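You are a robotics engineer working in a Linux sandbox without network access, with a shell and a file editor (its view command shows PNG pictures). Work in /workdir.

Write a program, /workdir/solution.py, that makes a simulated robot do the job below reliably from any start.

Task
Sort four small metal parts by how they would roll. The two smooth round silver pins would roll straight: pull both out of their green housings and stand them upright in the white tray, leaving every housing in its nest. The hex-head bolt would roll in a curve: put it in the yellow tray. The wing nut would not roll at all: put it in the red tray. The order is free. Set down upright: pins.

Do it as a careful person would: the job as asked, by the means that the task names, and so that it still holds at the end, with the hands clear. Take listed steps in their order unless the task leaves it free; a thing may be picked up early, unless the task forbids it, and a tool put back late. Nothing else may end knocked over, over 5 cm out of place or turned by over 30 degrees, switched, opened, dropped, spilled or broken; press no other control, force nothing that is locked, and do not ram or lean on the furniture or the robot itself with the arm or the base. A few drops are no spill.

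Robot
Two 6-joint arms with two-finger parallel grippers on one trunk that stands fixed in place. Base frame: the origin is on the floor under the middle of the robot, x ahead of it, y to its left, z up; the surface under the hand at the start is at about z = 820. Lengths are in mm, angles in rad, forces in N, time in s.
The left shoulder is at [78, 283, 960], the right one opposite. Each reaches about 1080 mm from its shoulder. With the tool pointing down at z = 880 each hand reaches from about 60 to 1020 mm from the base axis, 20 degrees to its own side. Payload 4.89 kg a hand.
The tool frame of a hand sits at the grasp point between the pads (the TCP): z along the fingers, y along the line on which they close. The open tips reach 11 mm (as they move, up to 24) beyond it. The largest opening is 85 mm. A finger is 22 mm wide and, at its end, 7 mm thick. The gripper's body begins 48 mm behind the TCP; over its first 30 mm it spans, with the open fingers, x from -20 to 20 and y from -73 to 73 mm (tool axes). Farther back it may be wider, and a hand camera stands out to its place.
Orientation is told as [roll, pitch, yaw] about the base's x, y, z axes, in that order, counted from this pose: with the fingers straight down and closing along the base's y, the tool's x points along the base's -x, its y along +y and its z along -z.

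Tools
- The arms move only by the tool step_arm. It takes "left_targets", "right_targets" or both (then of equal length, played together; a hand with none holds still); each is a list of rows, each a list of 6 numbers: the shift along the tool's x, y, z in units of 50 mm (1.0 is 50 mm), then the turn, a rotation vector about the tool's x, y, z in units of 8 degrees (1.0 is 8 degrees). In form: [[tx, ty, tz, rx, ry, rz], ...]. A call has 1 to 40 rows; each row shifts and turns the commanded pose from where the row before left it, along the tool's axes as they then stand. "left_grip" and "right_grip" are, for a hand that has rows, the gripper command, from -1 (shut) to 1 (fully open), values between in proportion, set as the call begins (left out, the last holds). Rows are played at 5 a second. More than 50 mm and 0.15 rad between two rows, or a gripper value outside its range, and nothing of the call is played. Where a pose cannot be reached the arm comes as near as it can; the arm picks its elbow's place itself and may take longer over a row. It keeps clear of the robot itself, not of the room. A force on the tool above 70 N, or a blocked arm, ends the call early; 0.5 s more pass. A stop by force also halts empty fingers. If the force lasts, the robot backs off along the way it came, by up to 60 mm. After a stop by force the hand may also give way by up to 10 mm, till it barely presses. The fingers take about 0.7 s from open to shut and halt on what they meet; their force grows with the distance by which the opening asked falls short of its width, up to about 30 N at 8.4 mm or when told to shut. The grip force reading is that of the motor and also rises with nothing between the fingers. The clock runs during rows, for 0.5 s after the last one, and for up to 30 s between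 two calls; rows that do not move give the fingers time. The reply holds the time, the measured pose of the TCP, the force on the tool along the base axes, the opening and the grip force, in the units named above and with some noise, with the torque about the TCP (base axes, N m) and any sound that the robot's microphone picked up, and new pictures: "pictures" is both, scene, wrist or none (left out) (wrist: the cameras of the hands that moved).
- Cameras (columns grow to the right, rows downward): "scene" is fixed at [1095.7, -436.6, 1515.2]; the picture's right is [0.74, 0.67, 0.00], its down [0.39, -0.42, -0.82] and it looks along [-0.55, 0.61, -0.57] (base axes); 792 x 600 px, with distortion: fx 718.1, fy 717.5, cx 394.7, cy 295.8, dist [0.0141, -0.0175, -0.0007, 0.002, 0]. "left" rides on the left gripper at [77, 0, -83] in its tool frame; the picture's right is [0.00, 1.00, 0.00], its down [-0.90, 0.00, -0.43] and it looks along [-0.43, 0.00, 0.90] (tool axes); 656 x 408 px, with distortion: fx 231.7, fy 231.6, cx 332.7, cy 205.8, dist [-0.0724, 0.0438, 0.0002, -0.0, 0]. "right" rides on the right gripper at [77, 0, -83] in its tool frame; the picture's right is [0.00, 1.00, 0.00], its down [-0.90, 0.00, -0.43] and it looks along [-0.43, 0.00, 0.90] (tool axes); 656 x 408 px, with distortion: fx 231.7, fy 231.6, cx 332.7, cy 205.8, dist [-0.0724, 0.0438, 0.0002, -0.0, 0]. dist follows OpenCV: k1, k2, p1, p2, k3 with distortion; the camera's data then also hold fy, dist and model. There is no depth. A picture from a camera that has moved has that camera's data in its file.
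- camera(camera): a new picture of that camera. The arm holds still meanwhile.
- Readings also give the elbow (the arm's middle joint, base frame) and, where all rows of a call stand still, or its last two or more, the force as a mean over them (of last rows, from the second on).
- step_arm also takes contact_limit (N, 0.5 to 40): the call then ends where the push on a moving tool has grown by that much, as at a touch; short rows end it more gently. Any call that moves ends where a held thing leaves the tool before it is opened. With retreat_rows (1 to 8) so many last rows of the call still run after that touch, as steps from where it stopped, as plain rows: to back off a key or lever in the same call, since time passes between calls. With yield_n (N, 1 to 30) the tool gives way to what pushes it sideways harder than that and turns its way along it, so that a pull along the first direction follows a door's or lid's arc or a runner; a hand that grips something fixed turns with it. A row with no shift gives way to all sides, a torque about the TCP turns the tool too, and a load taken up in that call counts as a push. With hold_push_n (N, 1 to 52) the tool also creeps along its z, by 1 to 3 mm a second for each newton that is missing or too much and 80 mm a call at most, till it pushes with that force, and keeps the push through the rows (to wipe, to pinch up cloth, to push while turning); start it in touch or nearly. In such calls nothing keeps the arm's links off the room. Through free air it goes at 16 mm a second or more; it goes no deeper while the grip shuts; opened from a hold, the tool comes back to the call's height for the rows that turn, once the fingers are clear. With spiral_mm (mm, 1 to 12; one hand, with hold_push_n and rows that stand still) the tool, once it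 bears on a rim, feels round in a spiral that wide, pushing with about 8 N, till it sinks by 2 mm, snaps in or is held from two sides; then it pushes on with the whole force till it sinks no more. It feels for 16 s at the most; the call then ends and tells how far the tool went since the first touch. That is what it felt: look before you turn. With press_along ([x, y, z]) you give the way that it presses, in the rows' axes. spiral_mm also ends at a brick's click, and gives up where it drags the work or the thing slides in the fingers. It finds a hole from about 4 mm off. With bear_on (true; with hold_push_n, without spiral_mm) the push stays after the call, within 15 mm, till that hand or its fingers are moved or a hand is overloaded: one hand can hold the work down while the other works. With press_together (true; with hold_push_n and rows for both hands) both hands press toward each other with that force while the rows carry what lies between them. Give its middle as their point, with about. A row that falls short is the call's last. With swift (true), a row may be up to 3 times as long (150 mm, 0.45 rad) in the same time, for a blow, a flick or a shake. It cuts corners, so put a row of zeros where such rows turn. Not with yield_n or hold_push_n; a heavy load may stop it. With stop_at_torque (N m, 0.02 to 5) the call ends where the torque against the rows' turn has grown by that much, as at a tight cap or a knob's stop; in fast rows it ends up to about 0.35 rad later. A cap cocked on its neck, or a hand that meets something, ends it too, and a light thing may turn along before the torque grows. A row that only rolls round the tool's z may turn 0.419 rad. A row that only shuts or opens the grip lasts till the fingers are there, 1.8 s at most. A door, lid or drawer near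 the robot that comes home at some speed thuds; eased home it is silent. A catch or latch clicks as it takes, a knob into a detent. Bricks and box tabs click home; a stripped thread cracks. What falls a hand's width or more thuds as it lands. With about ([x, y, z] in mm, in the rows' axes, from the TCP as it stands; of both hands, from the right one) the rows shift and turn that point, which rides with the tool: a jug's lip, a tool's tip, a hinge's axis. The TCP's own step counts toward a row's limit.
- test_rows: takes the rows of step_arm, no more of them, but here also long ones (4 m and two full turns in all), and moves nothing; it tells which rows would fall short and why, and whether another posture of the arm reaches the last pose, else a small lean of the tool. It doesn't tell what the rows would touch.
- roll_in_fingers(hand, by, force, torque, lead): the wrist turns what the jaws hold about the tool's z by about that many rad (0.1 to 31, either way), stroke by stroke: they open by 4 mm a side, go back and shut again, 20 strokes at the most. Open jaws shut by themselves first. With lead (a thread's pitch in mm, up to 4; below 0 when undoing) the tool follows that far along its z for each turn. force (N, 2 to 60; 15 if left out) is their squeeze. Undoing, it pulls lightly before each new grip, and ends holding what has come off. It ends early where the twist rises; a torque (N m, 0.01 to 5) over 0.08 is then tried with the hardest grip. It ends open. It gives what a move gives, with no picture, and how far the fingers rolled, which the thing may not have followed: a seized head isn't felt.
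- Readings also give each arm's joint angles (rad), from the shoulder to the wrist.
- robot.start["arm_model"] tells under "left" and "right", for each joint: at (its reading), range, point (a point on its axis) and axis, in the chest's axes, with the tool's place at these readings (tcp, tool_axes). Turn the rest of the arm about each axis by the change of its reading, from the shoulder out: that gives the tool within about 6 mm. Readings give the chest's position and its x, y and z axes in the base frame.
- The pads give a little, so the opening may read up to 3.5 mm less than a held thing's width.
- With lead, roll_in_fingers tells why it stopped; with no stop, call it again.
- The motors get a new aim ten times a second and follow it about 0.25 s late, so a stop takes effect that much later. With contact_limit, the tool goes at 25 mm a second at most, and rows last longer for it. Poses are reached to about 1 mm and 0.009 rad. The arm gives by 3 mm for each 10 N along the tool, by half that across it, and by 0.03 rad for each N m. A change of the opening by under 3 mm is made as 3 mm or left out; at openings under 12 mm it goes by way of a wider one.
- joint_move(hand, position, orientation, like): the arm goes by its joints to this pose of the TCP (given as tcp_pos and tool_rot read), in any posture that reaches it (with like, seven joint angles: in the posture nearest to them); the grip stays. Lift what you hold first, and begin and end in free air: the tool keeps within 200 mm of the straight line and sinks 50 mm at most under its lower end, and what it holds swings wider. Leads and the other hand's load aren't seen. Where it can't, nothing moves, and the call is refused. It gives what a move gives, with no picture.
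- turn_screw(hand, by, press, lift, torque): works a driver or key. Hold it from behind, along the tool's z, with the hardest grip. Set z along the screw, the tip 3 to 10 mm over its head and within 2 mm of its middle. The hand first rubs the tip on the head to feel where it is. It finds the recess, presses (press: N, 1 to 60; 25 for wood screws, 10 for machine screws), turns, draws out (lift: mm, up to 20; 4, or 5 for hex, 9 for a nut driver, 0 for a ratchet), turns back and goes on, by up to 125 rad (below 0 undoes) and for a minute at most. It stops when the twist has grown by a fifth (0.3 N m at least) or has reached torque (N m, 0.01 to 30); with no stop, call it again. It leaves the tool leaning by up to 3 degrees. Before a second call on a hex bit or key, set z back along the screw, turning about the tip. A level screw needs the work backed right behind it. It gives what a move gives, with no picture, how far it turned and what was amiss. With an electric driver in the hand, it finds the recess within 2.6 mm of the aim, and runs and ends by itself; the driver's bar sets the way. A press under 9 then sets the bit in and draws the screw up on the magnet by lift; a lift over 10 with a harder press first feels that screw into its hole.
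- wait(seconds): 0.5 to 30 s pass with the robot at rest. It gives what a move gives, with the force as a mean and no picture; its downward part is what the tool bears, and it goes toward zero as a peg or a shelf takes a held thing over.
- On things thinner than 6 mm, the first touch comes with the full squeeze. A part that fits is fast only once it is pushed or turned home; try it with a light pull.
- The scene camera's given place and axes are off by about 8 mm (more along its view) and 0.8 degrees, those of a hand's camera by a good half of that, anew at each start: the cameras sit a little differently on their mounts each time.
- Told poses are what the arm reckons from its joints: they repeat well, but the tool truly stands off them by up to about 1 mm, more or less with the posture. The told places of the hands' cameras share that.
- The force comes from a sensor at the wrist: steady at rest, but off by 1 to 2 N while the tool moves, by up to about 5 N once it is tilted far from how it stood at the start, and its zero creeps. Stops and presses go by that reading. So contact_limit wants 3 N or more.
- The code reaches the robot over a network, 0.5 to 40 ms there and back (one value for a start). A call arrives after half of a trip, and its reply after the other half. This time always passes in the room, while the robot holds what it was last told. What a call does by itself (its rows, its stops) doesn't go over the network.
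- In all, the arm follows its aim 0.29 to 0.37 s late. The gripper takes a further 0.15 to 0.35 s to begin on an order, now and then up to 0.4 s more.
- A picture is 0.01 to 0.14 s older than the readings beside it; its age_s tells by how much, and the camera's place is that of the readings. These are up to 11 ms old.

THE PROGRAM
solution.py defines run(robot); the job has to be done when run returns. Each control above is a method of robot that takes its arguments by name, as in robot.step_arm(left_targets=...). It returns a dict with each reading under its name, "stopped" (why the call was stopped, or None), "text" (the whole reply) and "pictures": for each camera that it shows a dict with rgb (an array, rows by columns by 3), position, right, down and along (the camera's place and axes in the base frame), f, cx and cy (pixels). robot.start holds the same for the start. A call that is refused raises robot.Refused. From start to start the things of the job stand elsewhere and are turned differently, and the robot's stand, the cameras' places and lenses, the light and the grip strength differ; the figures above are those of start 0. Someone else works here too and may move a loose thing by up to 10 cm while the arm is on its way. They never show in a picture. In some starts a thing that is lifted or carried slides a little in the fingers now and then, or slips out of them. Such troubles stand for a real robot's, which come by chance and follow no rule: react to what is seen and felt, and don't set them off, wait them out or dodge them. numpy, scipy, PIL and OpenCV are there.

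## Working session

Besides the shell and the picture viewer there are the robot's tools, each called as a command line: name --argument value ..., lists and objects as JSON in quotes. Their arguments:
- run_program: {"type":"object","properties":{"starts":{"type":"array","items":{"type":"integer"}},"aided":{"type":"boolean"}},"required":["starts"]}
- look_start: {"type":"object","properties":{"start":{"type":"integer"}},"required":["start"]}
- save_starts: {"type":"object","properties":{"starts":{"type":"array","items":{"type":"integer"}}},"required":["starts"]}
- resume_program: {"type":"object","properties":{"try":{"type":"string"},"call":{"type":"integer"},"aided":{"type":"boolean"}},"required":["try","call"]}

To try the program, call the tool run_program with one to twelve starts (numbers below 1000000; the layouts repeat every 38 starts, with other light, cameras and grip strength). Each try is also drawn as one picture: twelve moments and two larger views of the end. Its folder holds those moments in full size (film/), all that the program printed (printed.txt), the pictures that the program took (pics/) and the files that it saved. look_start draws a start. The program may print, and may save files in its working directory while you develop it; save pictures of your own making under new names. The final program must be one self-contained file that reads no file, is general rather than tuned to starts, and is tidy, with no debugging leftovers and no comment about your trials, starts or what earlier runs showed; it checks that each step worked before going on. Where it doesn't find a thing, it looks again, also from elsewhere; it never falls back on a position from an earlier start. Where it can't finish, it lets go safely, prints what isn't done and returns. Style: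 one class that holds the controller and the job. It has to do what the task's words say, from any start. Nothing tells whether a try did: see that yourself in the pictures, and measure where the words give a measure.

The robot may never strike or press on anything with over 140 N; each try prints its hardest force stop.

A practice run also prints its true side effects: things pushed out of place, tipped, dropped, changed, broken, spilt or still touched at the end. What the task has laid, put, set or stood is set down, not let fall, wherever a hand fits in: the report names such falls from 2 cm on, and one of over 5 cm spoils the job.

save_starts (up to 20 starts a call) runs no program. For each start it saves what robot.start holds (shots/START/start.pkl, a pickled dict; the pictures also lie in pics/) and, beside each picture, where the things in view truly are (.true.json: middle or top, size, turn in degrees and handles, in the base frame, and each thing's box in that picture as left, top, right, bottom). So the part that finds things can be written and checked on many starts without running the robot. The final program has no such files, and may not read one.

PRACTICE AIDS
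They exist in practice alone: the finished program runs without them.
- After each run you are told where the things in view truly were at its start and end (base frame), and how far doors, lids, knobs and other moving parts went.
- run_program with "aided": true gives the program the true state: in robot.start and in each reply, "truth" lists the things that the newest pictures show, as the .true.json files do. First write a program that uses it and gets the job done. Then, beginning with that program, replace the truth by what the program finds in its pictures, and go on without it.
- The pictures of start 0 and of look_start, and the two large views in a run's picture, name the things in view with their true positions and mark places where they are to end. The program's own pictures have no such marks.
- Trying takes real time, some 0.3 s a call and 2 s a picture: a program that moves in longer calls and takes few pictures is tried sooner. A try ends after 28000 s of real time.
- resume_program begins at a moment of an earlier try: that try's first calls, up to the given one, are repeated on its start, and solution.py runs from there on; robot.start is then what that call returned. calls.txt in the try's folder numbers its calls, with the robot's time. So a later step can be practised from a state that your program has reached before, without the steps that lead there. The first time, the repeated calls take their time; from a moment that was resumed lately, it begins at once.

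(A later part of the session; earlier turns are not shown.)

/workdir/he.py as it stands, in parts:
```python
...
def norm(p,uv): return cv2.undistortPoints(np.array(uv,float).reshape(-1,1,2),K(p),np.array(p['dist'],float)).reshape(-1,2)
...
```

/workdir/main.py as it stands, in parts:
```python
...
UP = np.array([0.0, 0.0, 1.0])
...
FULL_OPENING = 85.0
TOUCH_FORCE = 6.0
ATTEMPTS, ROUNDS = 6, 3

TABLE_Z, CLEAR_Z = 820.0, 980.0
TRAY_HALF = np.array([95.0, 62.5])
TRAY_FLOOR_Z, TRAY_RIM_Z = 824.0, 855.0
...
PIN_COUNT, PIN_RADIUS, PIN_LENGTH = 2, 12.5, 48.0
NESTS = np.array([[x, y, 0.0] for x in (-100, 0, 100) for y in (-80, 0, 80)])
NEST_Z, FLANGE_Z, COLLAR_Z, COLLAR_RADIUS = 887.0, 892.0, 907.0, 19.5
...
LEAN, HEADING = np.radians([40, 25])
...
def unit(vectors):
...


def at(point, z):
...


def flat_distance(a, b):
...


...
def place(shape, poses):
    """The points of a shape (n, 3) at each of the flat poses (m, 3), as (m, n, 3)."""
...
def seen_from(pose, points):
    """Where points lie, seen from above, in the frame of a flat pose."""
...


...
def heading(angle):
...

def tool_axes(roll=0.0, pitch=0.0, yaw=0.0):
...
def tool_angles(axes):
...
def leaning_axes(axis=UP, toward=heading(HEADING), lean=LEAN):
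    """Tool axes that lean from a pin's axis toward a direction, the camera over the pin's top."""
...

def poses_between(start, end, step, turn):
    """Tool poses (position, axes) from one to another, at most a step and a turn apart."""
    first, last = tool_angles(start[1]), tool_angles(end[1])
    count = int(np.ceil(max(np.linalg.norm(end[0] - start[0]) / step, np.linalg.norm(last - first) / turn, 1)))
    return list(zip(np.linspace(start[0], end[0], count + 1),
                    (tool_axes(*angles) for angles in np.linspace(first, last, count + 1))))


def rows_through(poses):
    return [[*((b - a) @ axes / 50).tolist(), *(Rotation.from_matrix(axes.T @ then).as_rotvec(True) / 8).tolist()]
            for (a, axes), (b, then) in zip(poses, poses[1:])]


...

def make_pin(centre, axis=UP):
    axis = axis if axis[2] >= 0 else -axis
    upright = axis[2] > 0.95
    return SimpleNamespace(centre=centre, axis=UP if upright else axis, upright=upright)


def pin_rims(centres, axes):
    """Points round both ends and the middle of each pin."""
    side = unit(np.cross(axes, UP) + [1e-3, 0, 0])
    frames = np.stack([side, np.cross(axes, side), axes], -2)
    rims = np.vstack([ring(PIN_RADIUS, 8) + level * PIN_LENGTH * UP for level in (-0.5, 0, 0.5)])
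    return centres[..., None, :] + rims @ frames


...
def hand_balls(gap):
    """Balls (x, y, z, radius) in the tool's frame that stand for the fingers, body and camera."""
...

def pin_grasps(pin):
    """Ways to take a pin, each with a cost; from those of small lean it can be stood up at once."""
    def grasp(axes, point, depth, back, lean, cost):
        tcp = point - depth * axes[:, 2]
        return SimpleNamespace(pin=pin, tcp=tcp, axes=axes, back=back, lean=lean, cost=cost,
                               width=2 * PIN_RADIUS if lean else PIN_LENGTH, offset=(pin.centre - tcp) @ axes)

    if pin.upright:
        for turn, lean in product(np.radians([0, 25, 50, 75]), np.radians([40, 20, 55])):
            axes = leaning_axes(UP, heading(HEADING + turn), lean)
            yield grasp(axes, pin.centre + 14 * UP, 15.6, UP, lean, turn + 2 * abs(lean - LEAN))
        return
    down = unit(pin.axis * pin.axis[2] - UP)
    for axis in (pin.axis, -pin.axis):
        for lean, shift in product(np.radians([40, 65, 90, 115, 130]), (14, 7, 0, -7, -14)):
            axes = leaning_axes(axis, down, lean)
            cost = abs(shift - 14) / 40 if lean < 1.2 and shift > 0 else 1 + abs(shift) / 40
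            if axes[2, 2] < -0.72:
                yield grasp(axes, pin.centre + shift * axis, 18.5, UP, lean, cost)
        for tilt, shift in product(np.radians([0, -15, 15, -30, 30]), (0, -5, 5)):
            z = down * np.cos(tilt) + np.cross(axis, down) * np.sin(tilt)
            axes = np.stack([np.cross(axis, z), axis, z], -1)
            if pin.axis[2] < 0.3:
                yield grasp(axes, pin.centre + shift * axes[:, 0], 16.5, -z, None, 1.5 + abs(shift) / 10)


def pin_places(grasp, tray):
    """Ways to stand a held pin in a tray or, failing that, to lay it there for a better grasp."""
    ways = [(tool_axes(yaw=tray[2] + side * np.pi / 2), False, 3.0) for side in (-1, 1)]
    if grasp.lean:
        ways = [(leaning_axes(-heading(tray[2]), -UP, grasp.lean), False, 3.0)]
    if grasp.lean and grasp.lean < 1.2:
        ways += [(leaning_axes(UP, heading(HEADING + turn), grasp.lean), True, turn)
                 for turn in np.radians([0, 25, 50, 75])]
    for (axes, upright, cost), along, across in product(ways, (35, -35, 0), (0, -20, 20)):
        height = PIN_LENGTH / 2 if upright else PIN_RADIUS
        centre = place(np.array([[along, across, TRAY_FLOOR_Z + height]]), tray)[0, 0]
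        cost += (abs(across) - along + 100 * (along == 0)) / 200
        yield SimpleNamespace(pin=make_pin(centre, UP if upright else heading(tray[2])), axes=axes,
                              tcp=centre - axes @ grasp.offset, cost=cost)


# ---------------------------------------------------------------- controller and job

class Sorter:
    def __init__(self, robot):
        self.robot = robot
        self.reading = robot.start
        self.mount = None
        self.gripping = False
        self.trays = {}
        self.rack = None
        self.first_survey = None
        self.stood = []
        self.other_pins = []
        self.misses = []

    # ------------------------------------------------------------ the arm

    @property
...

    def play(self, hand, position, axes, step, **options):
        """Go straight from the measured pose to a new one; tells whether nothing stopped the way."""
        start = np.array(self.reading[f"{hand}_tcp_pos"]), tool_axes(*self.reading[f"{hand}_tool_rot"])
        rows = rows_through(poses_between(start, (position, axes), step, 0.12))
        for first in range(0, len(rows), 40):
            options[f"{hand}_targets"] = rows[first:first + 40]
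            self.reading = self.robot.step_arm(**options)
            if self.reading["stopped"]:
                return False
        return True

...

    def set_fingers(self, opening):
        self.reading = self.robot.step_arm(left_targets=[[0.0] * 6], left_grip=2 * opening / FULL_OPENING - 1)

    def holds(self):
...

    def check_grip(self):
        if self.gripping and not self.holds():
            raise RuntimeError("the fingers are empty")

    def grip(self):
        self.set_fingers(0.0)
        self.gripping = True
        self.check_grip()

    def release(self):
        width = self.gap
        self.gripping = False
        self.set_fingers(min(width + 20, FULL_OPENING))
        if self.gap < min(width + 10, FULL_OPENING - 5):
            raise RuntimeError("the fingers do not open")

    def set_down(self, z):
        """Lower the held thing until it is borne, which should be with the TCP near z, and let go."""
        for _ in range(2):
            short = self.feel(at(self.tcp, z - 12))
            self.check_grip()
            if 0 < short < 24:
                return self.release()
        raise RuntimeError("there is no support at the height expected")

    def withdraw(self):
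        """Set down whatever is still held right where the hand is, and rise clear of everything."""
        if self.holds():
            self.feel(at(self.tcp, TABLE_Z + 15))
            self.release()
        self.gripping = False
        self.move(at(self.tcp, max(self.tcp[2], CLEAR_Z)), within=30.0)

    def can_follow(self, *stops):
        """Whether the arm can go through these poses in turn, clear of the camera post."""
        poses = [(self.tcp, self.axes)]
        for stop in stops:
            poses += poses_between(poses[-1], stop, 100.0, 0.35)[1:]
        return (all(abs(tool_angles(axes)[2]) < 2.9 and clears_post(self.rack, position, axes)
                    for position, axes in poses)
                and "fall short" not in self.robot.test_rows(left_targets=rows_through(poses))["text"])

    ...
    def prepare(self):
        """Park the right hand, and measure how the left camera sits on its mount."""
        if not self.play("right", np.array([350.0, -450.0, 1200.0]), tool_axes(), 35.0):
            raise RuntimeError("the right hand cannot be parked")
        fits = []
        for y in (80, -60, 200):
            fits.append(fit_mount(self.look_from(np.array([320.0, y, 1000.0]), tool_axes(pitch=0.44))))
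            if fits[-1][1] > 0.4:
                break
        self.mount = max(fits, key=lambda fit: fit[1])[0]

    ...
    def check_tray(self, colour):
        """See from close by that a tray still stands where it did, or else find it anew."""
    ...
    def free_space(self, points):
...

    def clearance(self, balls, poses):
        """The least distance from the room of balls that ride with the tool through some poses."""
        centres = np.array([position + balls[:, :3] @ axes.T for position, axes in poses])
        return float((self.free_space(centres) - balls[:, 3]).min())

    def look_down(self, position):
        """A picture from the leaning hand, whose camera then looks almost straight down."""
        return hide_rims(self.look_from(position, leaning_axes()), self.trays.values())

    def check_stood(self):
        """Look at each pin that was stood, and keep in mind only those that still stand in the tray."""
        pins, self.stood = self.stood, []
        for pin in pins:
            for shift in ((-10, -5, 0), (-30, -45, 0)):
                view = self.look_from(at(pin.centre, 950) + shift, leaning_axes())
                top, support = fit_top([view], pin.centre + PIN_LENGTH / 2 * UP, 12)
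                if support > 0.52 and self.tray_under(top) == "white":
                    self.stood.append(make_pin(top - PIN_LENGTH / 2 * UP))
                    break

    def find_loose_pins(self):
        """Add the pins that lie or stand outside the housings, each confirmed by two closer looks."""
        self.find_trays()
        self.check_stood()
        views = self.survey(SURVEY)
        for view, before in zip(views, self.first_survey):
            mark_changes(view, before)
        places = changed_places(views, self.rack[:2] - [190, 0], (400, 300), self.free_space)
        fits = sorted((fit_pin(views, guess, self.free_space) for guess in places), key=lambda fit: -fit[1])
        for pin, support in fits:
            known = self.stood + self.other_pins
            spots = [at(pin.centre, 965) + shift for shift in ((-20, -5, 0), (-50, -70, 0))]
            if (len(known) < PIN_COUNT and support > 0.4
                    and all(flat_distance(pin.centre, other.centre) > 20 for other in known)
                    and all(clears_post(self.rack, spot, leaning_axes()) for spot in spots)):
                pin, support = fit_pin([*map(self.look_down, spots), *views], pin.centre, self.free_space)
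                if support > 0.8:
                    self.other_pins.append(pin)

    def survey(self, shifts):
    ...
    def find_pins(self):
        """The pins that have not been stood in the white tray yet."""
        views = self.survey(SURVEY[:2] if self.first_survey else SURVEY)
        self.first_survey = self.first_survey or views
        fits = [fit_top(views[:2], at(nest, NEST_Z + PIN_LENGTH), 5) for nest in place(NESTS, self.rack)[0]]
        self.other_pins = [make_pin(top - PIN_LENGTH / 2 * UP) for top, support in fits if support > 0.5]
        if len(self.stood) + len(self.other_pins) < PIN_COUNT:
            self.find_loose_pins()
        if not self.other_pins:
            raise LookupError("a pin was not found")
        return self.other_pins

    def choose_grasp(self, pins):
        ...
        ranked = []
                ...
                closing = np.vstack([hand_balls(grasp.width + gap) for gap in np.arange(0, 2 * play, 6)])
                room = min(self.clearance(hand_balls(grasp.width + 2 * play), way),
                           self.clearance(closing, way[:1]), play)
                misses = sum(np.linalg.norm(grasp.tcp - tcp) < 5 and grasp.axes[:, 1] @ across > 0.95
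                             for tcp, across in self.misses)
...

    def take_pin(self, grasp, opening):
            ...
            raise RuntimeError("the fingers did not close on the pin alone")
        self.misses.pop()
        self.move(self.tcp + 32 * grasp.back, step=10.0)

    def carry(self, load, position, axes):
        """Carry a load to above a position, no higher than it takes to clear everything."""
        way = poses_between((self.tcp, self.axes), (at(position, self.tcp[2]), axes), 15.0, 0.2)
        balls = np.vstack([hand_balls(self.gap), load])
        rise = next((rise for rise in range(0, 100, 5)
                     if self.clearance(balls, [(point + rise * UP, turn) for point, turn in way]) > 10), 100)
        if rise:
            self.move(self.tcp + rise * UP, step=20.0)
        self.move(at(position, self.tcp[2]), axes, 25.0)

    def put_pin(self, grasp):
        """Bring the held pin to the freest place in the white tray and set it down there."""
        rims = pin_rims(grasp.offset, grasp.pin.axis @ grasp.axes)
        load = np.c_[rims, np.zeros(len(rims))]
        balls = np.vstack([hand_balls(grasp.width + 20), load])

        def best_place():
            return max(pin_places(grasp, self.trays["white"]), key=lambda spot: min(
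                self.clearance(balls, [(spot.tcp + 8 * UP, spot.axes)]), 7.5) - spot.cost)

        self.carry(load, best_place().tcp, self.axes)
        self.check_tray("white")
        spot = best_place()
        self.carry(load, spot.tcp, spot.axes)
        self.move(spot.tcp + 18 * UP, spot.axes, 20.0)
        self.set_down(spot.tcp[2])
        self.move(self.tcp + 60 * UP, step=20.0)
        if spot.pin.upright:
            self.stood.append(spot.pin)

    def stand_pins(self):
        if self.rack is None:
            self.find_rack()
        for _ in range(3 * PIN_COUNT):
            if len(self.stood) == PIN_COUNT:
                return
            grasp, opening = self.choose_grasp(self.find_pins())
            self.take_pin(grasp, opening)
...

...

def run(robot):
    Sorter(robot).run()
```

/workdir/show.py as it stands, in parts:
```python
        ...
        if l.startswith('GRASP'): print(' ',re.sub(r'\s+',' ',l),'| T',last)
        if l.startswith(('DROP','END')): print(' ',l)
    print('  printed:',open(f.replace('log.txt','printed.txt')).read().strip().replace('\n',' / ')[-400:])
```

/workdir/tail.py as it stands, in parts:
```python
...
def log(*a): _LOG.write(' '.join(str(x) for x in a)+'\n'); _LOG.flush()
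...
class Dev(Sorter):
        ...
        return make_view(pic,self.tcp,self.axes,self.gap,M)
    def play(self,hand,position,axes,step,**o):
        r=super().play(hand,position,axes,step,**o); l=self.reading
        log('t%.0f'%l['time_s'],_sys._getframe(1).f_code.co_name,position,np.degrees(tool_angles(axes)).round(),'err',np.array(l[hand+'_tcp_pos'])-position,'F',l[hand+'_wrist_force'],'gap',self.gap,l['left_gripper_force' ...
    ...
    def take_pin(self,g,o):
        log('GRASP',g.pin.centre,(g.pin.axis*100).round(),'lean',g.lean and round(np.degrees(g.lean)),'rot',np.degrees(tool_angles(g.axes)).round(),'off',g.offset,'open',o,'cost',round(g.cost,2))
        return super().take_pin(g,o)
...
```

View /workdir/v/m1.png

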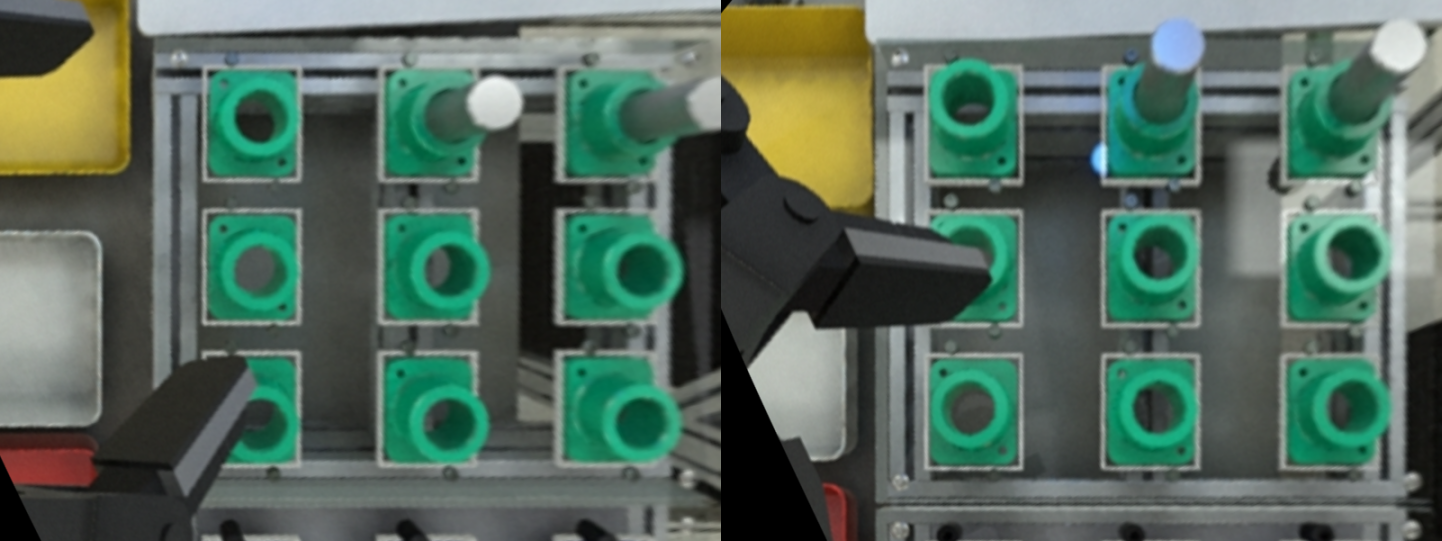

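```bash
cd /workdir && cp main.py main_v2.py && cat > ed1.py <<'E'
s=open('main.py').read()
def rep(a,b,n=1):
    global s
    assert s.count(a)==n,(s.count(a),a)
    s=s.replace(a,b)
def between(a,b,new):
    global s
    i=s.index(a); j=s.index(b,i)
    s=s[:i]+new+s[j:]

rep('''TOUCH_FORCE = 6.0
''','''TOUCH_FORCE = 6.0
# A held pin may slide this far down in the fingers; the hand and its load keep a margin beyond that.
SLIDE, MARGIN = 18.0, 6.0
''')
between('def poses_between(','def rows_through(','''def poses_through(stops, step, turn):
    """Tool poses (position, axes) on straight lines through some stops, at most a step and a turn apart."""
    poses = [stops[0]]
    for (start, start_axes), (end, end_axes) in zip(stops, stops[1:]):
        first, last = tool_angles(start_axes), tool_angles(end_axes)
        count = int(np.ceil(max(np.linalg.norm(end - start) / step, np.linalg.norm(last - first) / turn, 1)))
        poses += [(start + share * (end - start), tool_axes(*(first + share * (last - first))))
                  for share in np.arange(1, count + 1) / count]
    return poses


''')
between('def make_pin(','def pin_rims(','''def make_pin(centre, axis=UP, number=None):
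    """A pin by its middle and the direction of its top."""
    upright = abs(axis[2]) > 0.95
    return SimpleNamespace(centre=centre, axis=UP if upright else axis, upright=upright, number=number)


def pin_foot(pin):
    return pin.centre - PIN_LENGTH / 2 * pin.axis


''')
between('def pin_grasps(','# ---------------------------------------------------------------- controller and job','''def pin_grasps(pin):
    """Ways to take a pin, each with a cost; leaning in over its top, the hand can stand it up at once."""
    def grasp(axes, point, depth, cost, stands, width=2 * PIN_RADIUS, back=UP):
        tcp = point - depth * axes[:, 2]
        return SimpleNamespace(pin=pin, tcp=tcp, axes=axes, cost=cost, stands=stands, width=width, back=back,
                               offset=(pin.centre - tcp) @ axes, top=pin.axis @ axes)

    if pin.upright:
        for turn, lean in product(np.radians([0, 25, 50, 75]), np.radians([40, 20, 55])):
            axes = leaning_axes(UP, heading(HEADING + turn), lean)
            yield grasp(axes, pin.centre + 14 * UP, 15.6, turn + 2 * abs(lean - LEAN), True)
        return
    down = unit(pin.axis * pin.axis[2] - UP)
    for end in (1, -1):
        axis = end * pin.axis
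        for lean, shift in product(np.radians([40, 65, 90, 115, 130]), (14, 7, 0, -7, -14)):
            axes = leaning_axes(axis, down, lean)
            stands = end > 0 and lean < 1.2 and shift > 0
            cost = (14 - shift) / 40 if stands else 1 + abs(shift) / 40 + abs(np.cos(lean))
            if axes[2, 2] < -0.72:
                yield grasp(axes, pin.centre + shift * axis, 18.5, cost, stands)
        for tilt, shift in product(np.radians([0, -15, 15, -30, 30]), (0, -5, 5)):
            z = down * np.cos(tilt) + np.cross(axis, down) * np.sin(tilt)
            axes = np.stack([np.cross(axis, z), axis, z], -1)
            if abs(axis[2]) < 0.3:
                yield grasp(axes, pin.centre + shift * axes[:, 0], 16.5, 1.5 + abs(shift) / 10, False, PIN_LENGTH, -z)


def pin_places(grasp, tray):
    """Ways to stand a held pin in a tray, near end first, or else to lay it there for a better grasp."""
    def frame(top, reach):
        return np.stack([top, reach, np.cross(top, reach)], -1)

    held = frame(grasp.top, unit(UP - grasp.top * grasp.top[2]))
    ways = [(heading(tray[2] + np.pi + turn), -UP, 3 + abs(turn)) for turn in np.radians([0, -30, 30, -60, 60])]
    if grasp.stands:
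        ways += [(UP, heading(HEADING + turn), turn) for turn in np.radians([0, 25, 50, 75])]
    for (top, reach, cost), along, across in product(ways, (-42, 0, 38), (-18, 0, 18)):
        axes, upright = frame(top, reach) @ held.T, top[2] > 0.5
        height = PIN_LENGTH / 2 if upright else PIN_RADIUS
        centre = place(np.array([[along, across, TRAY_FLOOR_Z + height]]), tray)[0, 0]
        cost += (abs(across) + 100 * (along == 0) + (along if upright else -along)) / 200
        yield SimpleNamespace(pin=make_pin(centre, top, grasp.pin.number), axes=axes,
                              tcp=centre - axes @ grasp.offset, cost=cost)


def lane_route(rack, start, goal):
    """The corners of a way from a place on the rack to its front edge that leads between the housings."""
    (x, y), goal_y = seen_from(rack, start), seen_from(rack, goal)[1]
    cross, lane = NESTS[-1, :2] / 2 * np.where([x > 25, goal_y > 0], 1, -1)
    corners = [[cross, y, 0], [cross, lane, 0], [-150, lane, 0]]
    return list(place(np.array(corners), rack)[0]) if x > -125 else []


''')
rep('''        self.gripping = False
        self.trays = {}
''','''        self.gripping = False
        self.grasp = None
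        self.wake = None
        self.trays = {}
''')
rep('''        self.other_pins = []
        self.misses = []
''','''        self.other_pins = []
        self.feet = {}
        self.misses = []
''')
between('    def play(self','    def set_fingers(','''    def play(self, hand, stops, step, **options):
        """Go from the measured pose through some others; tells whether nothing stopped the way."""
        start = np.array(self.reading[f"{hand}_tcp_pos"]), tool_axes(*self.reading[f"{hand}_tool_rot"])
        poses = poses_through([start, *stops], step, 0.12)
        rows = rows_through(poses)
        for first in range(0, len(rows), 40):
            options[f"{hand}_targets"] = rows[first:first + 40]
            self.reading = self.robot.step_arm(**options)
            if self.reading["stopped"]:
                break
        # A stop takes effect some rows late: its cause lies that far back on the way.
        reached = np.argmin([np.linalg.norm(position - self.reading[f"{hand}_tcp_pos"]) for position, _ in poses])
        self.wake = poses[max(reached - 3, 0)]
        return not self.reading["stopped"]

    def move(self, position, axes=None, step=35.0, opening=None, within=2.5, via=()):
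        """Move through free air, and check that the hand arrives with whatever it held."""
        goal = position, self.axes if axes is None else axes
        options = {} if opening is None else {"left_grip": 2 * opening / FULL_OPENING - 1}
        for stops in ([*via, goal], [goal], [goal]):
            free = self.play("left", stops, step, **options)
            self.check_grip()
            if not free and (self.gripping or "left the tool" not in self.reading["stopped"]):
                raise RuntimeError(self.reading["stopped"])
            if np.linalg.norm(self.tcp - position) < within:
                return
        raise RuntimeError("the hand does not reach its place")

    def feel(self, position):
        """Move gently until something is touched; tells how far short of the position that was."""
        free = self.play("left", [(position, self.axes)], 35.0, contact_limit=TOUCH_FORCE)
        return 0.0 if free else float(np.linalg.norm(self.tcp - position))

''')
between('    def check_grip(self','    def withdraw(','''    def check_grip(self):
        if self.gripping and not self.holds():
            self.note_release(*self.wake)
            raise RuntimeError("the fingers are empty")

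    def note_release(self, position, axes):
        """Note that the fingers hold nothing now, and where a pin's foot was when it left them."""
        if self.grasp:
            self.feet[self.grasp.pin.number] = position + axes @ (self.grasp.offset - PIN_LENGTH / 2 * self.grasp.top)
        self.gripping, self.grasp = False, None

    def grip(self):
        self.set_fingers(0.0)
        self.gripping = True
        self.check_grip()

    def release(self):
        width = self.gap
        self.note_release(self.tcp, self.axes)
        self.set_fingers(min(width + 20, FULL_OPENING))
        if self.gap < min(width + 10, FULL_OPENING - 5):
            raise RuntimeError("the fingers do not open")

    def set_down(self, z):
        """Lower the held thing until it is borne, which should be with the TCP near z, and let go."""
        for _ in range(2):
            short = self.feel(at(self.tcp, z - 12))
            self.check_grip()
            if 0 < short < 18 + SLIDE:
                return self.release()
        raise RuntimeError("there is no support at the height expected")

''')
rep('''            self.release()
        self.gripping = False
        self.move(at(self.tcp, max(self.tcp[2], CLEAR_Z)), within=30.0)
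''','''            self.release()
        self.note_release(*self.wake)
        self.move(at(self.tcp, max(self.tcp[2], CLEAR_Z)), within=30.0)
''')
rep('''        self.wake = None
''','''        self.wake = self.tcp, self.axes
''')
rep('''        poses = [(self.tcp, self.axes)]
        for stop in stops:
            poses += poses_between(poses[-1], stop, 100.0, 0.35)[1:]
        return (all''','''        poses = poses_through([(self.tcp, self.axes), *stops], 100.0, 0.35)
        return (all''')
rep('''self.play("right", np.array([350.0, -450.0, 1200.0]), tool_axes(), 35.0)''','''self.play("right", [(np.array([350.0, -450.0, 1200.0]), tool_axes())], 35.0)''')
between('    def clearance(self','    def look_down(','''    def clearance(self, balls, poses):
        """At each of some poses, the least distance from the room of balls that ride with the tool."""
        centres = np.array([position + balls[:, :3] @ axes.T for position, axes in poses])
        return (self.free_space(centres) - balls[:, 3]).min(1)

''')
rep('''self.stood.append(make_pin(top - PIN_LENGTH / 2 * UP))
                    break
''','''self.stood.append(make_pin(top - PIN_LENGTH / 2 * UP, UP, pin.number))
                    break

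    def add_pin(self, pin):
        """Number a pin after the nearest foot last known. Its ends look alike, but a pin falls away from its foot."""
        numbers = set(range(PIN_COUNT)) - {other.number for other in self.stood + self.other_pins}
        number = min(numbers, key=lambda n: flat_distance(self.feet.get(n, pin.centre), pin.centre))
        foot = at(self.feet.get(number, pin.centre), pin_rims(pin.centre, pin.axis)[:, 2].min())
        pin = make_pin(pin.centre, np.copysign(1, (pin.centre - foot) @ pin.axis) * pin.axis, number)
        self.feet[number] = pin_foot(pin)
        self.other_pins.append(pin)
''')
rep('''                if support > 0.8:
                    self.other_pins.append(pin)
''','''                if support > 0.8:
                    self.add_pin(pin)
''')
rep('''        self.other_pins = [make_pin(top - PIN_LENGTH / 2 * UP) for top, support in fits if support > 0.5]
''','''        self.other_pins = []
        for top, support in sorted(fits, key=lambda fit: -fit[1])[:PIN_COUNT - len(self.stood)]:
            if support > 0.5:
                self.add_pin(make_pin(top - PIN_LENGTH / 2 * UP))
''')
rep('''                room = min(self.clearance(hand_balls(grasp.width + 2 * play), way),
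                           self.clearance(closing, way[:1]), play)
''','''                room = min(*self.clearance(hand_balls(grasp.width + 2 * play), way),
                           *self.clearance(closing, way[:1]), play)
''')
between('''        self.misses.pop()
''','    def stand_pins(','''        self.misses.pop()
        self.grasp = grasp
        self.move(self.tcp + (COLLAR_Z - NEST_Z + SLIDE + MARGIN) * grasp.back, step=10.0)

    def carry(self, load, stops, floor):
        """Carry a load slowly past some stops, low over a floor and the room, so that a slip is a short fall."""
        way = poses_through([(at(position, 0), axes) for position, axes in [(self.tcp, self.axes), *stops]], 9.0, 0.1)
        heights = []
        for position, axes in way:
            slid = load - [*(SLIDE * axes[2]), 0]
            levels = floor + MARGIN - (slid[:, :3] @ axes[2]).min() + np.arange(0.0, 160.0, 3.0)
            room = self.clearance(np.vstack([hand_balls(self.gap), load, slid]),
                                  [(at(position, z), axes) for z in levels])
            heights.append(np.max(levels[room < MARGIN] + 3.0, initial=levels[0]))
        steps = np.arange(len(way))
        ramps = (np.array(heights) - 12.0 * (np.abs(steps - steps[:, None]) - 1).clip(0)).max(1)
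        *via, goal = [(at(position, z), axes) for (position, axes), z in zip(way, ramps)]
        self.move(*goal, step=16.0, via=via)

    def choose_place(self, grasp, load):
        """The place in the white tray, within reach, that leaves the hand and its load most room."""
        balls = np.vstack([hand_balls(grasp.width + 20), load])

        def merit(spot):
            turn = abs(tool_angles(spot.axes)[2] - tool_angles(self.axes)[2])
            return min(*self.clearance(balls, [(spot.tcp + 8 * UP, spot.axes)]), 7.5) - spot.cost - turn / 10

        for spot in sorted(pin_places(grasp, self.trays["white"]), key=merit, reverse=True):
            if self.can_follow((spot.tcp + 30 * UP, spot.axes), (spot.tcp, spot.axes)):
                return spot
        raise RuntimeError("no place in the tray is within reach")

    def put_pin(self, grasp):
        """Bring the held pin between the housings to the white tray, and set it down there."""
        rims = pin_rims(grasp.offset, grasp.top)
        load, offset = np.c_[rims, np.zeros(len(rims))], self.axes @ grasp.offset
        entry = place(np.array([[38.0, 0.0, 0.0]]), self.trays["white"])[0, 0]
        stops = [(at(point - offset, self.tcp[2]), self.axes)
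                 for point in [*lane_route(self.rack, self.tcp + offset, entry), entry]]
        self.carry(load, stops if self.can_follow(*stops) else stops[-1:], TRAY_RIM_Z)
        self.check_tray("white")
        spot = self.choose_place(grasp, load)
        self.carry(load, [(spot.tcp, spot.axes)], TRAY_FLOOR_Z)
        self.set_down(spot.tcp[2])
        self.move(self.tcp + 60 * UP, step=20.0)
        if spot.pin.upright:
            self.stood.append(spot.pin)

''')
open('main.py','w').write(s)
t=open('tail.py').read()
t=t.replace("""def play(self,hand,position,axes,step,**o):
        r=super().play(hand,position,axes,step,**o); l=self.reading""","""def play(self,hand,stops,step,**o):
        r=super().play(hand,stops,step,**o); l=self.reading; position,axes=stops[-1]
        if len(stops)>1: log('   via',[tuple(p.round().astype(int).tolist()) for p,_ in stops[::3]])""")
t=t.replace("""'lean',g.lean and round(np.degrees(g.lean)),""","""'stands',g.stands,'n',g.pin.number,""")
t=t.replace("""def run(robot):""","""    def note_release(self,p,a):
        g=self.grasp; super().note_release(p,a)
        if g: log('FOOT',g.pin.number,self.feet[g.pin.number],'tcp',self.tcp,_sys._getframe(1).f_code.co_name)
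def run(robot):""")
open('tail.py','w').write(t)
E
python3 ed1.py && grep -n "poses_between\|\.lean" main.py; sed -i "s/('DROP','END')/('DROP','END','FOOT')/" show.py; cat main.py tail.py > solution.py; python3 -c "import solution"; awk 'length>120' main.py
```

```text
(no output)
```

run_program --starts '[41,42,56,46]' --aided true

```text
start 41: the program ran to its end; ended at 187 s after 134 calls; force stops 0; side effects: none; picture: runs/013_start41/film.png
truly, at the start (base frame, mm): short aluminium pin middle [871.0, 179.0, 911.0], turned -90.0 degrees; pass tray top [590.0, 55.0, 822.0], turned -90.0 degrees; short aluminium pin middle [972.0, 179.0, 911.0], turned -90.0 degrees; bolt middle [411.0, 221.0, 829.0], turned 112.0 degrees; hold tray middle [590.0, 195.0, 837.0], turned -90.0 degrees; wing nut middle [348.0, -23.0, 830.0], turned 110.0 degrees; reject tray middle [590.0, -85.0, 837.0], turned -90.0 degrees; recipe dial middle [555.0, 367.0, 880.0], turned to -45.0 degrees (shut -45.0, open 45.0); beacon switch middle [555.0, 422.0, 880.0], turned to 90.0 degrees (shut 0.0, open 90.0); inspect button middle [555.0, 312.0, 880.0], slid to -0.0 (shut 0.0, open 4.0); camera switch middle [555.0, 475.0, 880.0], turned to 90.0 degrees (shut 0.0, open 90.0); bearing housing middle [772.0, 179.0, 897.0], turned -91.0 degrees; bearing housing middle [906.0, 424.0, 891.0], turned -85.0 degrees; pin block middle [585.0, -225.0, 832.0], turned 0.0 degrees; bearing housing middle [772.0, 99.0, 897.0], turned -90.0 degrees; laptop power plug middle [540.0, -347.0, 865.0], turned 90.0 degrees
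truly, at the end (base frame, mm): short aluminium pin middle [545.0, 53.0, 848.0], turned -91.0 degrees; pass tray top [590.0, 55.0, 822.0], turned -90.0 degrees; short aluminium pin middle [626.0, 52.0, 848.0], turned -90.0 degrees; bolt middle [590.0, 193.0, 833.0], turned 179.0 degrees; hold tray middle [590.0, 195.0, 837.0], turned -90.0 degrees; wing nut middle [590.0, -93.0, 829.0], turned 170.0 degrees; reject tray middle [590.0, -85.0, 837.0], turned -90.0 degrees; pass tray middle [590.0, 55.0, 837.0], turned -90.0 degrees; bearing housing middle [772.0, 19.0, 897.0], turned -90.0 degrees; bearing housing middle [772.0, 99.0, 897.0], turned -90.0 degrees; bearing housing middle [772.0, 179.0, 897.0], turned -91.0 degrees; bearing housing middle [772.0, -86.0, 898.0], turned -91.0 degrees; bearing housing middle [871.0, 19.0, 897.0], turned -90.0 degrees; bearing housing middle [871.0, 99.0, 897.0], turned -90.0 degrees; bearing housing middle [772.0, -168.0, 898.0], turned -90.0 degrees; inspect button middle [555.0, 312.0, 880.0], slid to -0.0 (shut 0.0, open 4.0)
truly, parts that move: recipe dial turns from -45 (shut) to 45 (open) degrees: -45 at the start, -45 to -45 on the way, -45 at the end; beacon switch turns from 0 (shut) to 90 (open) degrees: 90 at the start, 90 to 90 on the way, 90 at the end; inspect button slides from 0 (shut) to 4 (open) mm: -0 at the start, -0 to -0 on the way, -0 at the end; camera switch turns from 0 (shut) to 90 (open) degrees: 90 at the start, 90 to 90 on the way, 90 at the end
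wing nut: the fingers are empty
done

start 42: the program ran to its end; ended at 271 s after 163 calls; force stops 0; side effects: short pin tipped; picture: runs/013_start42/film.png
truly, at the start (base frame, mm): short aluminium pin middle [871.0, 129.0, 911.0], turned -90.0 degrees; pass tray top [590.0, 5.0, 822.0], turned -90.0 degrees; short aluminium pin middle [972.0, 129.0, 911.0], turned -90.0 degrees; bolt middle [422.0, 217.0, 829.0], turned 77.0 degrees; hold tray middle [590.0, 145.0, 837.0], turned -90.0 degrees; wing nut middle [406.0, -18.0, 830.0], turned 120.0 degrees; reject tray middle [590.0, -135.0, 837.0], turned -90.0 degrees; recipe dial middle [555.0, 317.0, 880.0], turned to -45.0 degrees (shut -45.0, open 45.0); inspect button middle [555.0, 262.0, 880.0], slid to -0.0 (shut 0.0, open 4.0); beacon switch middle [555.0, 372.0, 880.0], turned to 90.0 degrees (shut 0.0, open 90.0); pin block middle [585.0, -275.0, 832.0], turned 0.0 degrees; laptop power plug middle [540.0, -397.0, 865.0], turned 90.0 degrees; camera switch middle [555.0, 425.0, 880.0], turned to 90.0 degrees (shut 0.0, open 90.0); bearing housing middle [772.0, -218.0, 898.0], turned -90.0 degrees; bearing housing middle [772.0, -136.0, 898.0], turned -91.0 degrees; bearing housing middle [772.0, -298.0, 898.0], turned -90.0 degrees
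truly, at the end (base frame, mm): short aluminium pin middle [545.0, 3.0, 848.0], turned -90.0 degrees; pass tray top [590.0, 5.0, 822.0], turned -90.0 degrees; short aluminium pin middle [625.0, 3.0, 848.0], turned -86.0 degrees; bolt middle [586.0, 141.0, 833.0], turned -2.0 degrees; hold tray middle [590.0, 145.0, 837.0], turned -90.0 degrees; wing nut middle [585.0, -136.0, 834.0], turned 180.0 degrees; reject tray middle [590.0, -135.0, 837.0], turned -90.0 degrees; pass tray middle [590.0, 5.0, 837.0], turned -90.0 degrees; bearing housing middle [772.0, -31.0, 897.0], turned -90.0 degrees; bearing housing middle [772.0, 48.0, 897.0], turned -90.0 degrees; bearing housing middle [772.0, 129.0, 897.0], turned -91.0 degrees; bearing housing middle [772.0, -136.0, 898.0], turned -91.0 degrees; bearing housing middle [871.0, -32.0, 897.0], turned -90.0 degrees; bearing housing middle [871.0, 49.0, 897.0], turned -90.0 degrees; bearing housing middle [772.0, -218.0, 898.0], turned -90.0 degrees; inspect button middle [555.0, 262.0, 880.0], slid to -0.0 (shut 0.0, open 4.0)
truly, parts that move: recipe dial turns from -45 (shut) to 45 (open) degrees: -45 at the start, -45 to -45 on the way, -45 at the end; inspect button slides from 0 (shut) to 4 (open) mm: -0 at the start, -0 to -0 on the way, -0 at the end; beacon switch turns from 0 (shut) to 90 (open) degrees: 90 at the start, 90 to 90 on the way, 90 at the end; camera switch turns from 0 (shut) to 90 (open) degrees: 90 at the start, 90 to 90 on the way, 90 at the end
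pins: the fingers are empty
done

start 56: the program ran to its end; ended at 196 s after 137 calls; force stops 0; side effects: none; picture: runs/013_start56/film.png
truly, at the start (base frame, mm): short aluminium pin middle [921.0, 179.0, 911.0], turned -90.0 degrees; pass tray top [640.0, 55.0, 822.0], turned -90.0 degrees; short aluminium pin middle [1022.0, 179.0, 911.0], turned -90.0 degrees; bolt middle [495.0, 174.0, 829.0], turned 110.0 degrees; hold tray middle [640.0, 195.0, 837.0], turned -90.0 degrees; wing nut middle [444.0, -69.0, 830.0], turned 4.0 degrees; reject tray middle [640.0, -85.0, 837.0], turned -90.0 degrees; beacon switch middle [605.0, 422.0, 880.0], turned to 90.0 degrees (shut 0.0, open 90.0); recipe dial middle [605.0, 367.0, 880.0], turned to -45.0 degrees (shut -45.0, open 45.0); camera switch middle [605.0, 475.0, 880.0], turned to 90.0 degrees (shut 0.0, open 90.0); inspect button middle [605.0, 312.0, 880.0], slid to -0.0 (shut 0.0, open 4.0); laptop power plug middle [590.0, -347.0, 865.0], turned 90.0 degrees; pin block middle [635.0, -225.0, 832.0], turned 0.0 degrees; bearing housing middle [822.0, 179.0, 897.0], turned -91.0 degrees; pass tray middle [640.0, 55.0, 837.0], turned -90.0 degrees
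truly, at the end (base frame, mm): short aluminium pin middle [596.0, 53.0, 848.0], turned -91.0 degrees; pass tray top [640.0, 55.0, 822.0], turned -90.0 degrees; short aluminium pin middle [675.0, 52.0, 848.0], turned -92.0 degrees; bolt middle [634.0, 193.0, 833.0], turned 179.0 degrees; hold tray middle [640.0, 195.0, 837.0], turned -90.0 degrees; wing nut middle [637.0, -87.0, 834.0], turned 1.0 degrees; reject tray middle [640.0, -85.0, 837.0], turned -90.0 degrees; pass tray middle [640.0, 55.0, 837.0], turned -90.0 degrees; bearing housing middle [822.0, 19.0, 897.0], turned -90.0 degrees; bearing housing middle [822.0, 99.0, 897.0], turned -90.0 degrees; bearing housing middle [822.0, 179.0, 897.0], turned -91.0 degrees; bearing housing middle [822.0, -86.0, 898.0], turned -91.0 degrees; bearing housing middle [921.0, 19.0, 897.0], turned -90.0 degrees; bearing housing middle [921.0, 99.0, 897.0], turned -90.0 degrees; bearing housing middle [822.0, -168.0, 898.0], turned -90.0 degrees; inspect button middle [605.0, 312.0, 880.0], slid to -0.0 (shut 0.0, open 4.0)
truly, parts that move: beacon switch turns from 0 (shut) to 90 (open) degrees: 90 at the start, 90 to 90 on the way, 90 at the end; recipe dial turns from -45 (shut) to 45 (open) degrees: -45 at the start, -45 to -45 on the way, -45 at the end; camera switch turns from 0 (shut) to 90 (open) degrees: 90 at the start, 90 to 90 on the way, 90 at the end; inspect button slides from 0 (shut) to 4 (open) mm: -0 at the start, -0 to -0 on the way, -0 at the end
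pins: the fingers are empty
done

start 46: the program ran to its end; ended at 198 s after 136 calls; force stops 0; side effects: none; picture: runs/013_start46/film.png
truly, at the start (base frame, mm): short aluminium pin middle [871.0, 129.0, 911.0], turned -90.0 degrees; pass tray top [590.0, 5.0, 822.0], turned -90.0 degrees; short aluminium pin middle [972.0, 129.0, 911.0], turned -90.0 degrees; bolt middle [405.0, 173.0, 829.0], turned 9.0 degrees; hold tray middle [590.0, 145.0, 837.0], turned -90.0 degrees; wing nut middle [404.0, -52.0, 830.0], turned 130.0 degrees; reject tray middle [617.0, -136.0, 837.0], turned -89.0 degrees; recipe dial middle [555.0, 317.0, 880.0], turned to -45.0 degrees (shut -45.0, open 45.0); inspect button middle [555.0, 262.0, 880.0], slid to -0.0 (shut 0.0, open 4.0); beacon switch middle [555.0, 372.0, 880.0], turned to 90.0 degrees (shut 0.0, open 90.0); camera switch middle [555.0, 425.0, 880.0], turned to 90.0 degrees (shut 0.0, open 90.0); pin block middle [585.0, -275.0, 832.0], turned 0.0 degrees; pass tray middle [590.0, 5.0, 837.0], turned -90.0 degrees; laptop power plug middle [540.0, -397.0, 865.0], turned 90.0 degrees; bearing housing middle [772.0, -136.0, 898.0], turned -91.0 degrees; bearing housing middle [772.0, -218.0, 898.0], turned -90.0 degrees
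truly, at the end (base frame, mm): short aluminium pin middle [549.0, 4.0, 848.0], turned -90.0 degrees; pass tray top [590.0, 5.0, 822.0], turned -90.0 degrees; short aluminium pin middle [629.0, 5.0, 848.0], turned -90.0 degrees; bolt middle [587.0, 144.0, 829.0], turned 1.0 degrees; hold tray middle [590.0, 145.0, 837.0], turned -90.0 degrees; wing nut middle [614.0, -135.0, 834.0], turned -178.0 degrees; reject tray middle [617.0, -136.0, 837.0], turned -89.0 degrees; pass tray middle [590.0, 5.0, 837.0], turned -90.0 degrees; bearing housing middle [772.0, -31.0, 897.0], turned -90.0 degrees; bearing housing middle [772.0, 49.0, 897.0], turned -90.0 degrees; bearing housing middle [772.0, 129.0, 897.0], turned -91.0 degrees; bearing housing middle [772.0, -136.0, 898.0], turned -91.0 degrees; bearing housing middle [871.0, -31.0, 897.0], turned -90.0 degrees; bearing housing middle [871.0, 49.0, 897.0], turned -90.0 degrees; bearing housing middle [772.0, -218.0, 898.0], turned -90.0 degrees; inspect button middle [555.0, 262.0, 880.0], slid to -0.0 (shut 0.0, open 4.0)
truly, parts that move: recipe dial turns from -45 (shut) to 45 (open) degrees: -45 at the start, -45 to -45 on the way, -45 at the end; inspect button slides from 0 (shut) to 4 (open) mm: -0 at the start, -0 to -0 on the way, -0 at the end; beacon switch turns from 0 (shut) to 90 (open) degrees: 90 at the start, 90 to 90 on the way, 90 at the end; camera switch turns from 0 (shut) to 90 (open) degrees: 90 at the start, 90 to 90 on the way, 90 at the end
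bolt: the fingers are empty
done
```

```bash
cd /workdir && python3 show.py '013_*'; grep -n -B8 -A3 "check_grip" runs/013_start42/log.txt | cut -c1-420
```

```text
== 013_start41
  GRASP [870. 181.4 911. ] [ 0. 0. 100.] stands True n 1 rot [ 0. 40. -155.] off [-9. -0. 26.3] open 49.0 cost 0.0 | T [871,179,911] y-90 t0 [972,179,911] y-90 t0
  FOOT 1 [546.3  53.4 826.8] tcp [537.5  49.1 876.8] release
  GRASP [969.4 180.9 911. ] [ 0. 0. 100.] stands True n 0 rot [ 0. 40. -155.] off [-9. -0. 26.3] open 49.0 cost 0.0 | T [545,53,848] y-91 t0 [972,179,911] y-90 t0
  FOOT 0 [626.5  52.6 825.1] tcp [617.6  48.2 875.1] release
  printed: wing nut: the fingers are empty / done
== 013_start42
  GRASP [872.1 131. 911. ] [ 0. 0. 100.] stands True n 1 rot [ 0. 40. -155.] off [-9. -0. 26.3] open 49.0 cost 0.0 | T [871,129,911] y-90 t0 [972,129,911] y-90 t0
  FOOT 1 [545.3   3.9 824.1] tcp [536.3  -0.3 874.1] release
  GRASP [973.1 130.8 911. ] [ 0. 0. 100.] stands True n 0 rot [ 0. 40. -155.] off [-9. -0. 26.3] open 49.0 cost 0.0 | T [545,3,848] y-90 t0 [972,129,911] y-90 t0
  FOOT 0 [972.3 129.8 904.9] tcp [963.  126.  981.4] check_grip
  close ',([1026.2,133.,915.]),([0.,0.,100.]),0.7)
  close ',([1025.7,133.3,915.]),([0.,0.,100.]),1.0)
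  GRASP [1025.7 133.3 915. ] [ 0. 0. 100.] stands True n 0 rot [ 0. 40. -155.] off [-9. -0. 26.3] open 49.0 cost 0.0 | T [545,3,848] y-90 t0 [1026,133,914] y-86 t180
  FOOT 0 [625.4   2.9 823.5] tcp [616.5  -1.3 873.5] release
  printed: pins: the fingers are empty / done
== 013_start46
  GRASP [870.8 128. 911. ] [ 0. 0. 100.] stands True n 1 rot [ 0. 40. -155.] off [-9. -0. 26.3] open 49.0 cost 0.0 | T [871,129,911] y-90 t0 [972,129,911] y-90 t0
  FOOT 1 [548.8   4.  823.7] tcp [539.7  -0.1 873.7] release
  GRASP [970.8 128. 911. ] [ 0. 0. 100.] stands True n 0 rot [ 0. 40. -155.] off [-9. -0. 26.3] open 49.0 cost 0.0 | T [549,4,848] y-90 t0 [972,129,911] y-90 t0
  FOOT 0 [629.4   4.6 823.4] tcp [620.1   0.3 873.3] release
  printed: bolt: the fingers are empty / done
== 013_start56
  GRASP [922. 178.5 911. ] [ 0. 0. 100.] stands True n 1 rot [ 0. 40. -155.] off [-9. -0. 26.3] open 49.0 cost 0.0 | T [921,179,911] y-90 t0 [1022,179,911] y-90 t0
  FOOT 1 [597.2  53.4 825.9] tcp [588.   49.1 875.8] release
  GRASP [1023.5 178.5 911. ] [ 0. 0. 100.] stands True n 0 rot [ 0. 40. -155.] off [-9. -0. 26.3] open 49.0 cost 0.0 | T [596,53,848] y-91 t0 [1022,179,911] y-90 t0
  FOOT 0 [1022.8  179.6  903.9] tcp [1013.8  175.1  979.6] check_grip
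  GRASP [1023.5 177.2 911. ] [ 0. 0. 100.] stands True n 0 rot [ 0. 40. -155.] off [-9. -0. 26.3] open 49.0 cost 0.0 | T [596,53,848] y-91 t0 [1022,178,911] y-92 t0
  FOOT 0 [676.1  52.7 826.1] tcp [667.2  48.6 876.1] release
  printed: pins: the fingers are empty / done
121-t123 move [587.5   3.4 979.7] [   0.   40. -155.] err [ 0.1 -0.1  0.1] F [-1.8, -0.1, 0.4] gap 49.1 0.1 
122-t126 move [964.  126.5 992. ] [   0.   40. -155.] err [-0.9  2.1  0.5] F [-1.9, -0.2, 1.1] gap 49.1 0.0 
123-t127 move [964.  126.5 992. ] [   0.   40. -155.] err [ 0.6 -1.1 -0.3] F [-2.1, -0.1, 0.6] gap 49.1 0.1 
124-LOOK 24 stand_pins/take_pin/take_pin [(' pin', [545.0, 3.0, 848.0], -90.0, 0), (' pin', [972.0, 129.0, 911.0], -90.0, 0), ('bolt', [586.0, 141.0, 833.0], -2.0, 0), (' nut', [585.0, -136.0, 834.0], 180.0, 0)]
125-    fit_top (array([972.4, 130. , 935. ]), 1.19)
126-t128 move [963.3 125.8 962. ] [   0.   40. -155.] err [-0.1  0.8  0.1] F [-2.0, 0.2, 0.5] gap 49.1 0.2 
127-t130 feel [963.3 125.8 937. ] [   0.   40. -155.] err [-0.3 -0.3  0.3] F [-1.9, 0.1, 0.9] gap 49.1 0.0 
128-t133 move [963.  125.5 981.2] [   0.   40. -155.] err [0.  0.5 0.2] F [-1.9, -0.1, 0.1] gap 0.0 32.7 stopped in row 5 (left hand): the held thing left the tool; the commanded pose is now the 
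129:FOOT 0 [972.3 129.8 904.9] tcp [963.  126.  981.4] check_grip
130-t134 move [963.  126.  981.4] [   0.   40. -155.] err [ 0.   0.  -0.2] F [-1.9, 0.2, -0.2] gap 0.0 32.5 
131-t136 move [ 702.    81.5 1030. ] [   0.   40. -155.] err [0.1 0.1 0. ] F [-1.6, 0.0, 0.1] gap 85.2 0.1 
132-LOOK 25 survey/look_down/look_from [(' pin', [545.0, 3.0, 848.0], -90.0, 0), (' pin', [1026.0, 133.0, 914.0], -86.0, 180), ('bolt', [586.0, 141.0, 833.0], -2.0, 0), (' nut', [585.0, -136.0, 834.0], 180.0, 0)]
```

```bash
cd /workdir && for f in runs/012_*/log.txt; do echo == $f; grep "^X" $f | sed 's/np.float64//g; s/[()]//g; s/\.0\b//g; s/  */ /g' | grep -B1 -A1 "X slip" | cut -c1-200; done; grep -B3 -A1 "check_grip" runs/013_start56/log.txt | cut -c1-250;  grep "left the tool" runs/013_start4[16]/log.txt | cut -c1-250
```

```text
== runs/012_start41/log.txt
X state [[-48, 81, 914], -92, 0, [101, 80, 911], -90, 0]
X slip the fingers are empty from [-48. 81. 914.] to [-50. -80. 943.] step 20 stop [-49.3 4.4 942.4] t 2.6
X state [[-41, 55, 914], -92, 0, [101, 80, 911], -90, 0]
--
X state [[-50, 79, 914], -91, 0, [101, 80, 911], -90, 0]
X slip the fingers are empty from [-50. 79. 914.] to [-50. -80. 943.] step 10 stop [-50. -57.9 942.6] t 4.4
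X state [[-32, -75, 902], 175, 90, [101, 80, 911], -90, 0]
X slip the fingers are empty from [101. 80. 911.] to [ 50. -80. 943.] step 20 stop [ 50. -80.5 943.6] t 5.9
X state [[-32, -75, 902], 175, 90, [53, -19, 903], 32, 90]
== runs/012_start42/log.txt
X state [[0, 80, 911], -90, 0, [101, 80, 911], -90, 0]
X slip the fingers are empty from [ 0. 80. 911.] to [-50. -80. 943.] step 20 stop [-49.1 -39.6 946.5] t 5
X state [[-47, -56, 903], 150, 90, [101, 80, 911], -90, 0]
--
X state [[-47, -56, 903], 150, 90, [51, 81, 914], -92, 0]
X slip the fingers are empty from [ 51. 81. 914.] to [ 50. -80. 943.] step 10 stop [ 50.8 -54.4 942.8] t 4.6
X state [[-47, -56, 903], 150, 90, [46, -24, 914], -82, 0]
--
X state [[-47, -56, 903], 150, 90, [49, 79, 914], -81, 0]
X slip the fingers are empty from [ 49. 79. 914.] to [ 50. -80. 943.] step 10 stop [ 49.3 -79.9 943.2] t 5.3
X state [[-47, -56, 903], 150, 90, [45, -74, 914], -75, 0]
--
X state [[-47, -56, 903], 150, 90, [49, -81, 914], -75, 0]
X slip the fingers are empty from [ 49. -81. 914.] to [ 50. 80. 943.] step 20 stop [ 49.6 4.8 943.6] t 2.6
X state [[-47, -56, 903], 150, 90, [37, -23, 902], -164, 90]
== runs/012_start56/log.txt
X state [[-49, -80, 914], -91, 0, [101, 80, 911], -90, 0]
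X slip the fingers are empty from [-49. -80. 914.] to [-50. 80. 943.] step 10 stop [-50.2 67.3 941.7] t 4.8
X state [[-54, 35, 914], -90, 0, [101, 80, 911], -90, 0]
X slip the fingers are empty from [-54. 35. 914.] to [-54. 35. 943.] step 10 stop [-54.3 36. 943.2] t 1.5
X state [[-57, 33, 914], -87, 0, [101, 80, 911], -90, 0]
--
X state [[-51, 80, 914], -89, 0, [101, 80, 911], -90, 0]
X slip the fingers are empty from [-51. 80. 914.] to [-51. 80. 943.] step 10 stop [-50.8 80.1 943.6] t 2.8
t132 move [1013.7  175.2  962. ] [   0.   40. -155.] err [0.1 0.4 0.6] F [0.6, -1.2, 0.4] gap 48.8 0.1 
t134 feel [1013.7  175.2  937. ] [  -1.   40. -155.] err [ 0.1 -0.3 -1. ] F [-0.3, -2.0, 0.8] gap 48.8 0.2 
t137 move [1013.8  175.   980.2] [  -1.   40. -155.] err [ 0.   0.1 -0.6] F [-0.5, -1.2, 0.0] gap 0.0 18.4 stopped in row 5 (left hand): the held thing left the tool; the commanded pose is now the 
FOOT 0 [1022.8  179.6  903.9] tcp [1013.8  175.1  979.6] check_grip
t138 move [1013.8  175.1  980. ] [  -1.   40. -155.] err [-0.1  0.   0. ] F [-0.1, -1.2, 0.0] gap 0.0 18.1 
runs/013_start41/log.txt:t30 move [587.  -85.5 888. ] [ 0.  0. -1.] err [-65.2  16.2  -0.2] F [-0.3, 0.6, 0.4] gap 0.0 26.4 stopped in row 9 (left hand): the held thing left the tool; the commanded pose is now the 
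runs/013_start46/log.txt:t59 move [590.5 142.9 888. ] [0. 0. 0.] err [-102.6   17.7    0. ] F [0.1, 0.3, 0.1] gap 0.0 27.5 stopped in row 4 (left hand): the held thing left the tool; the commanded pose is now the 
```

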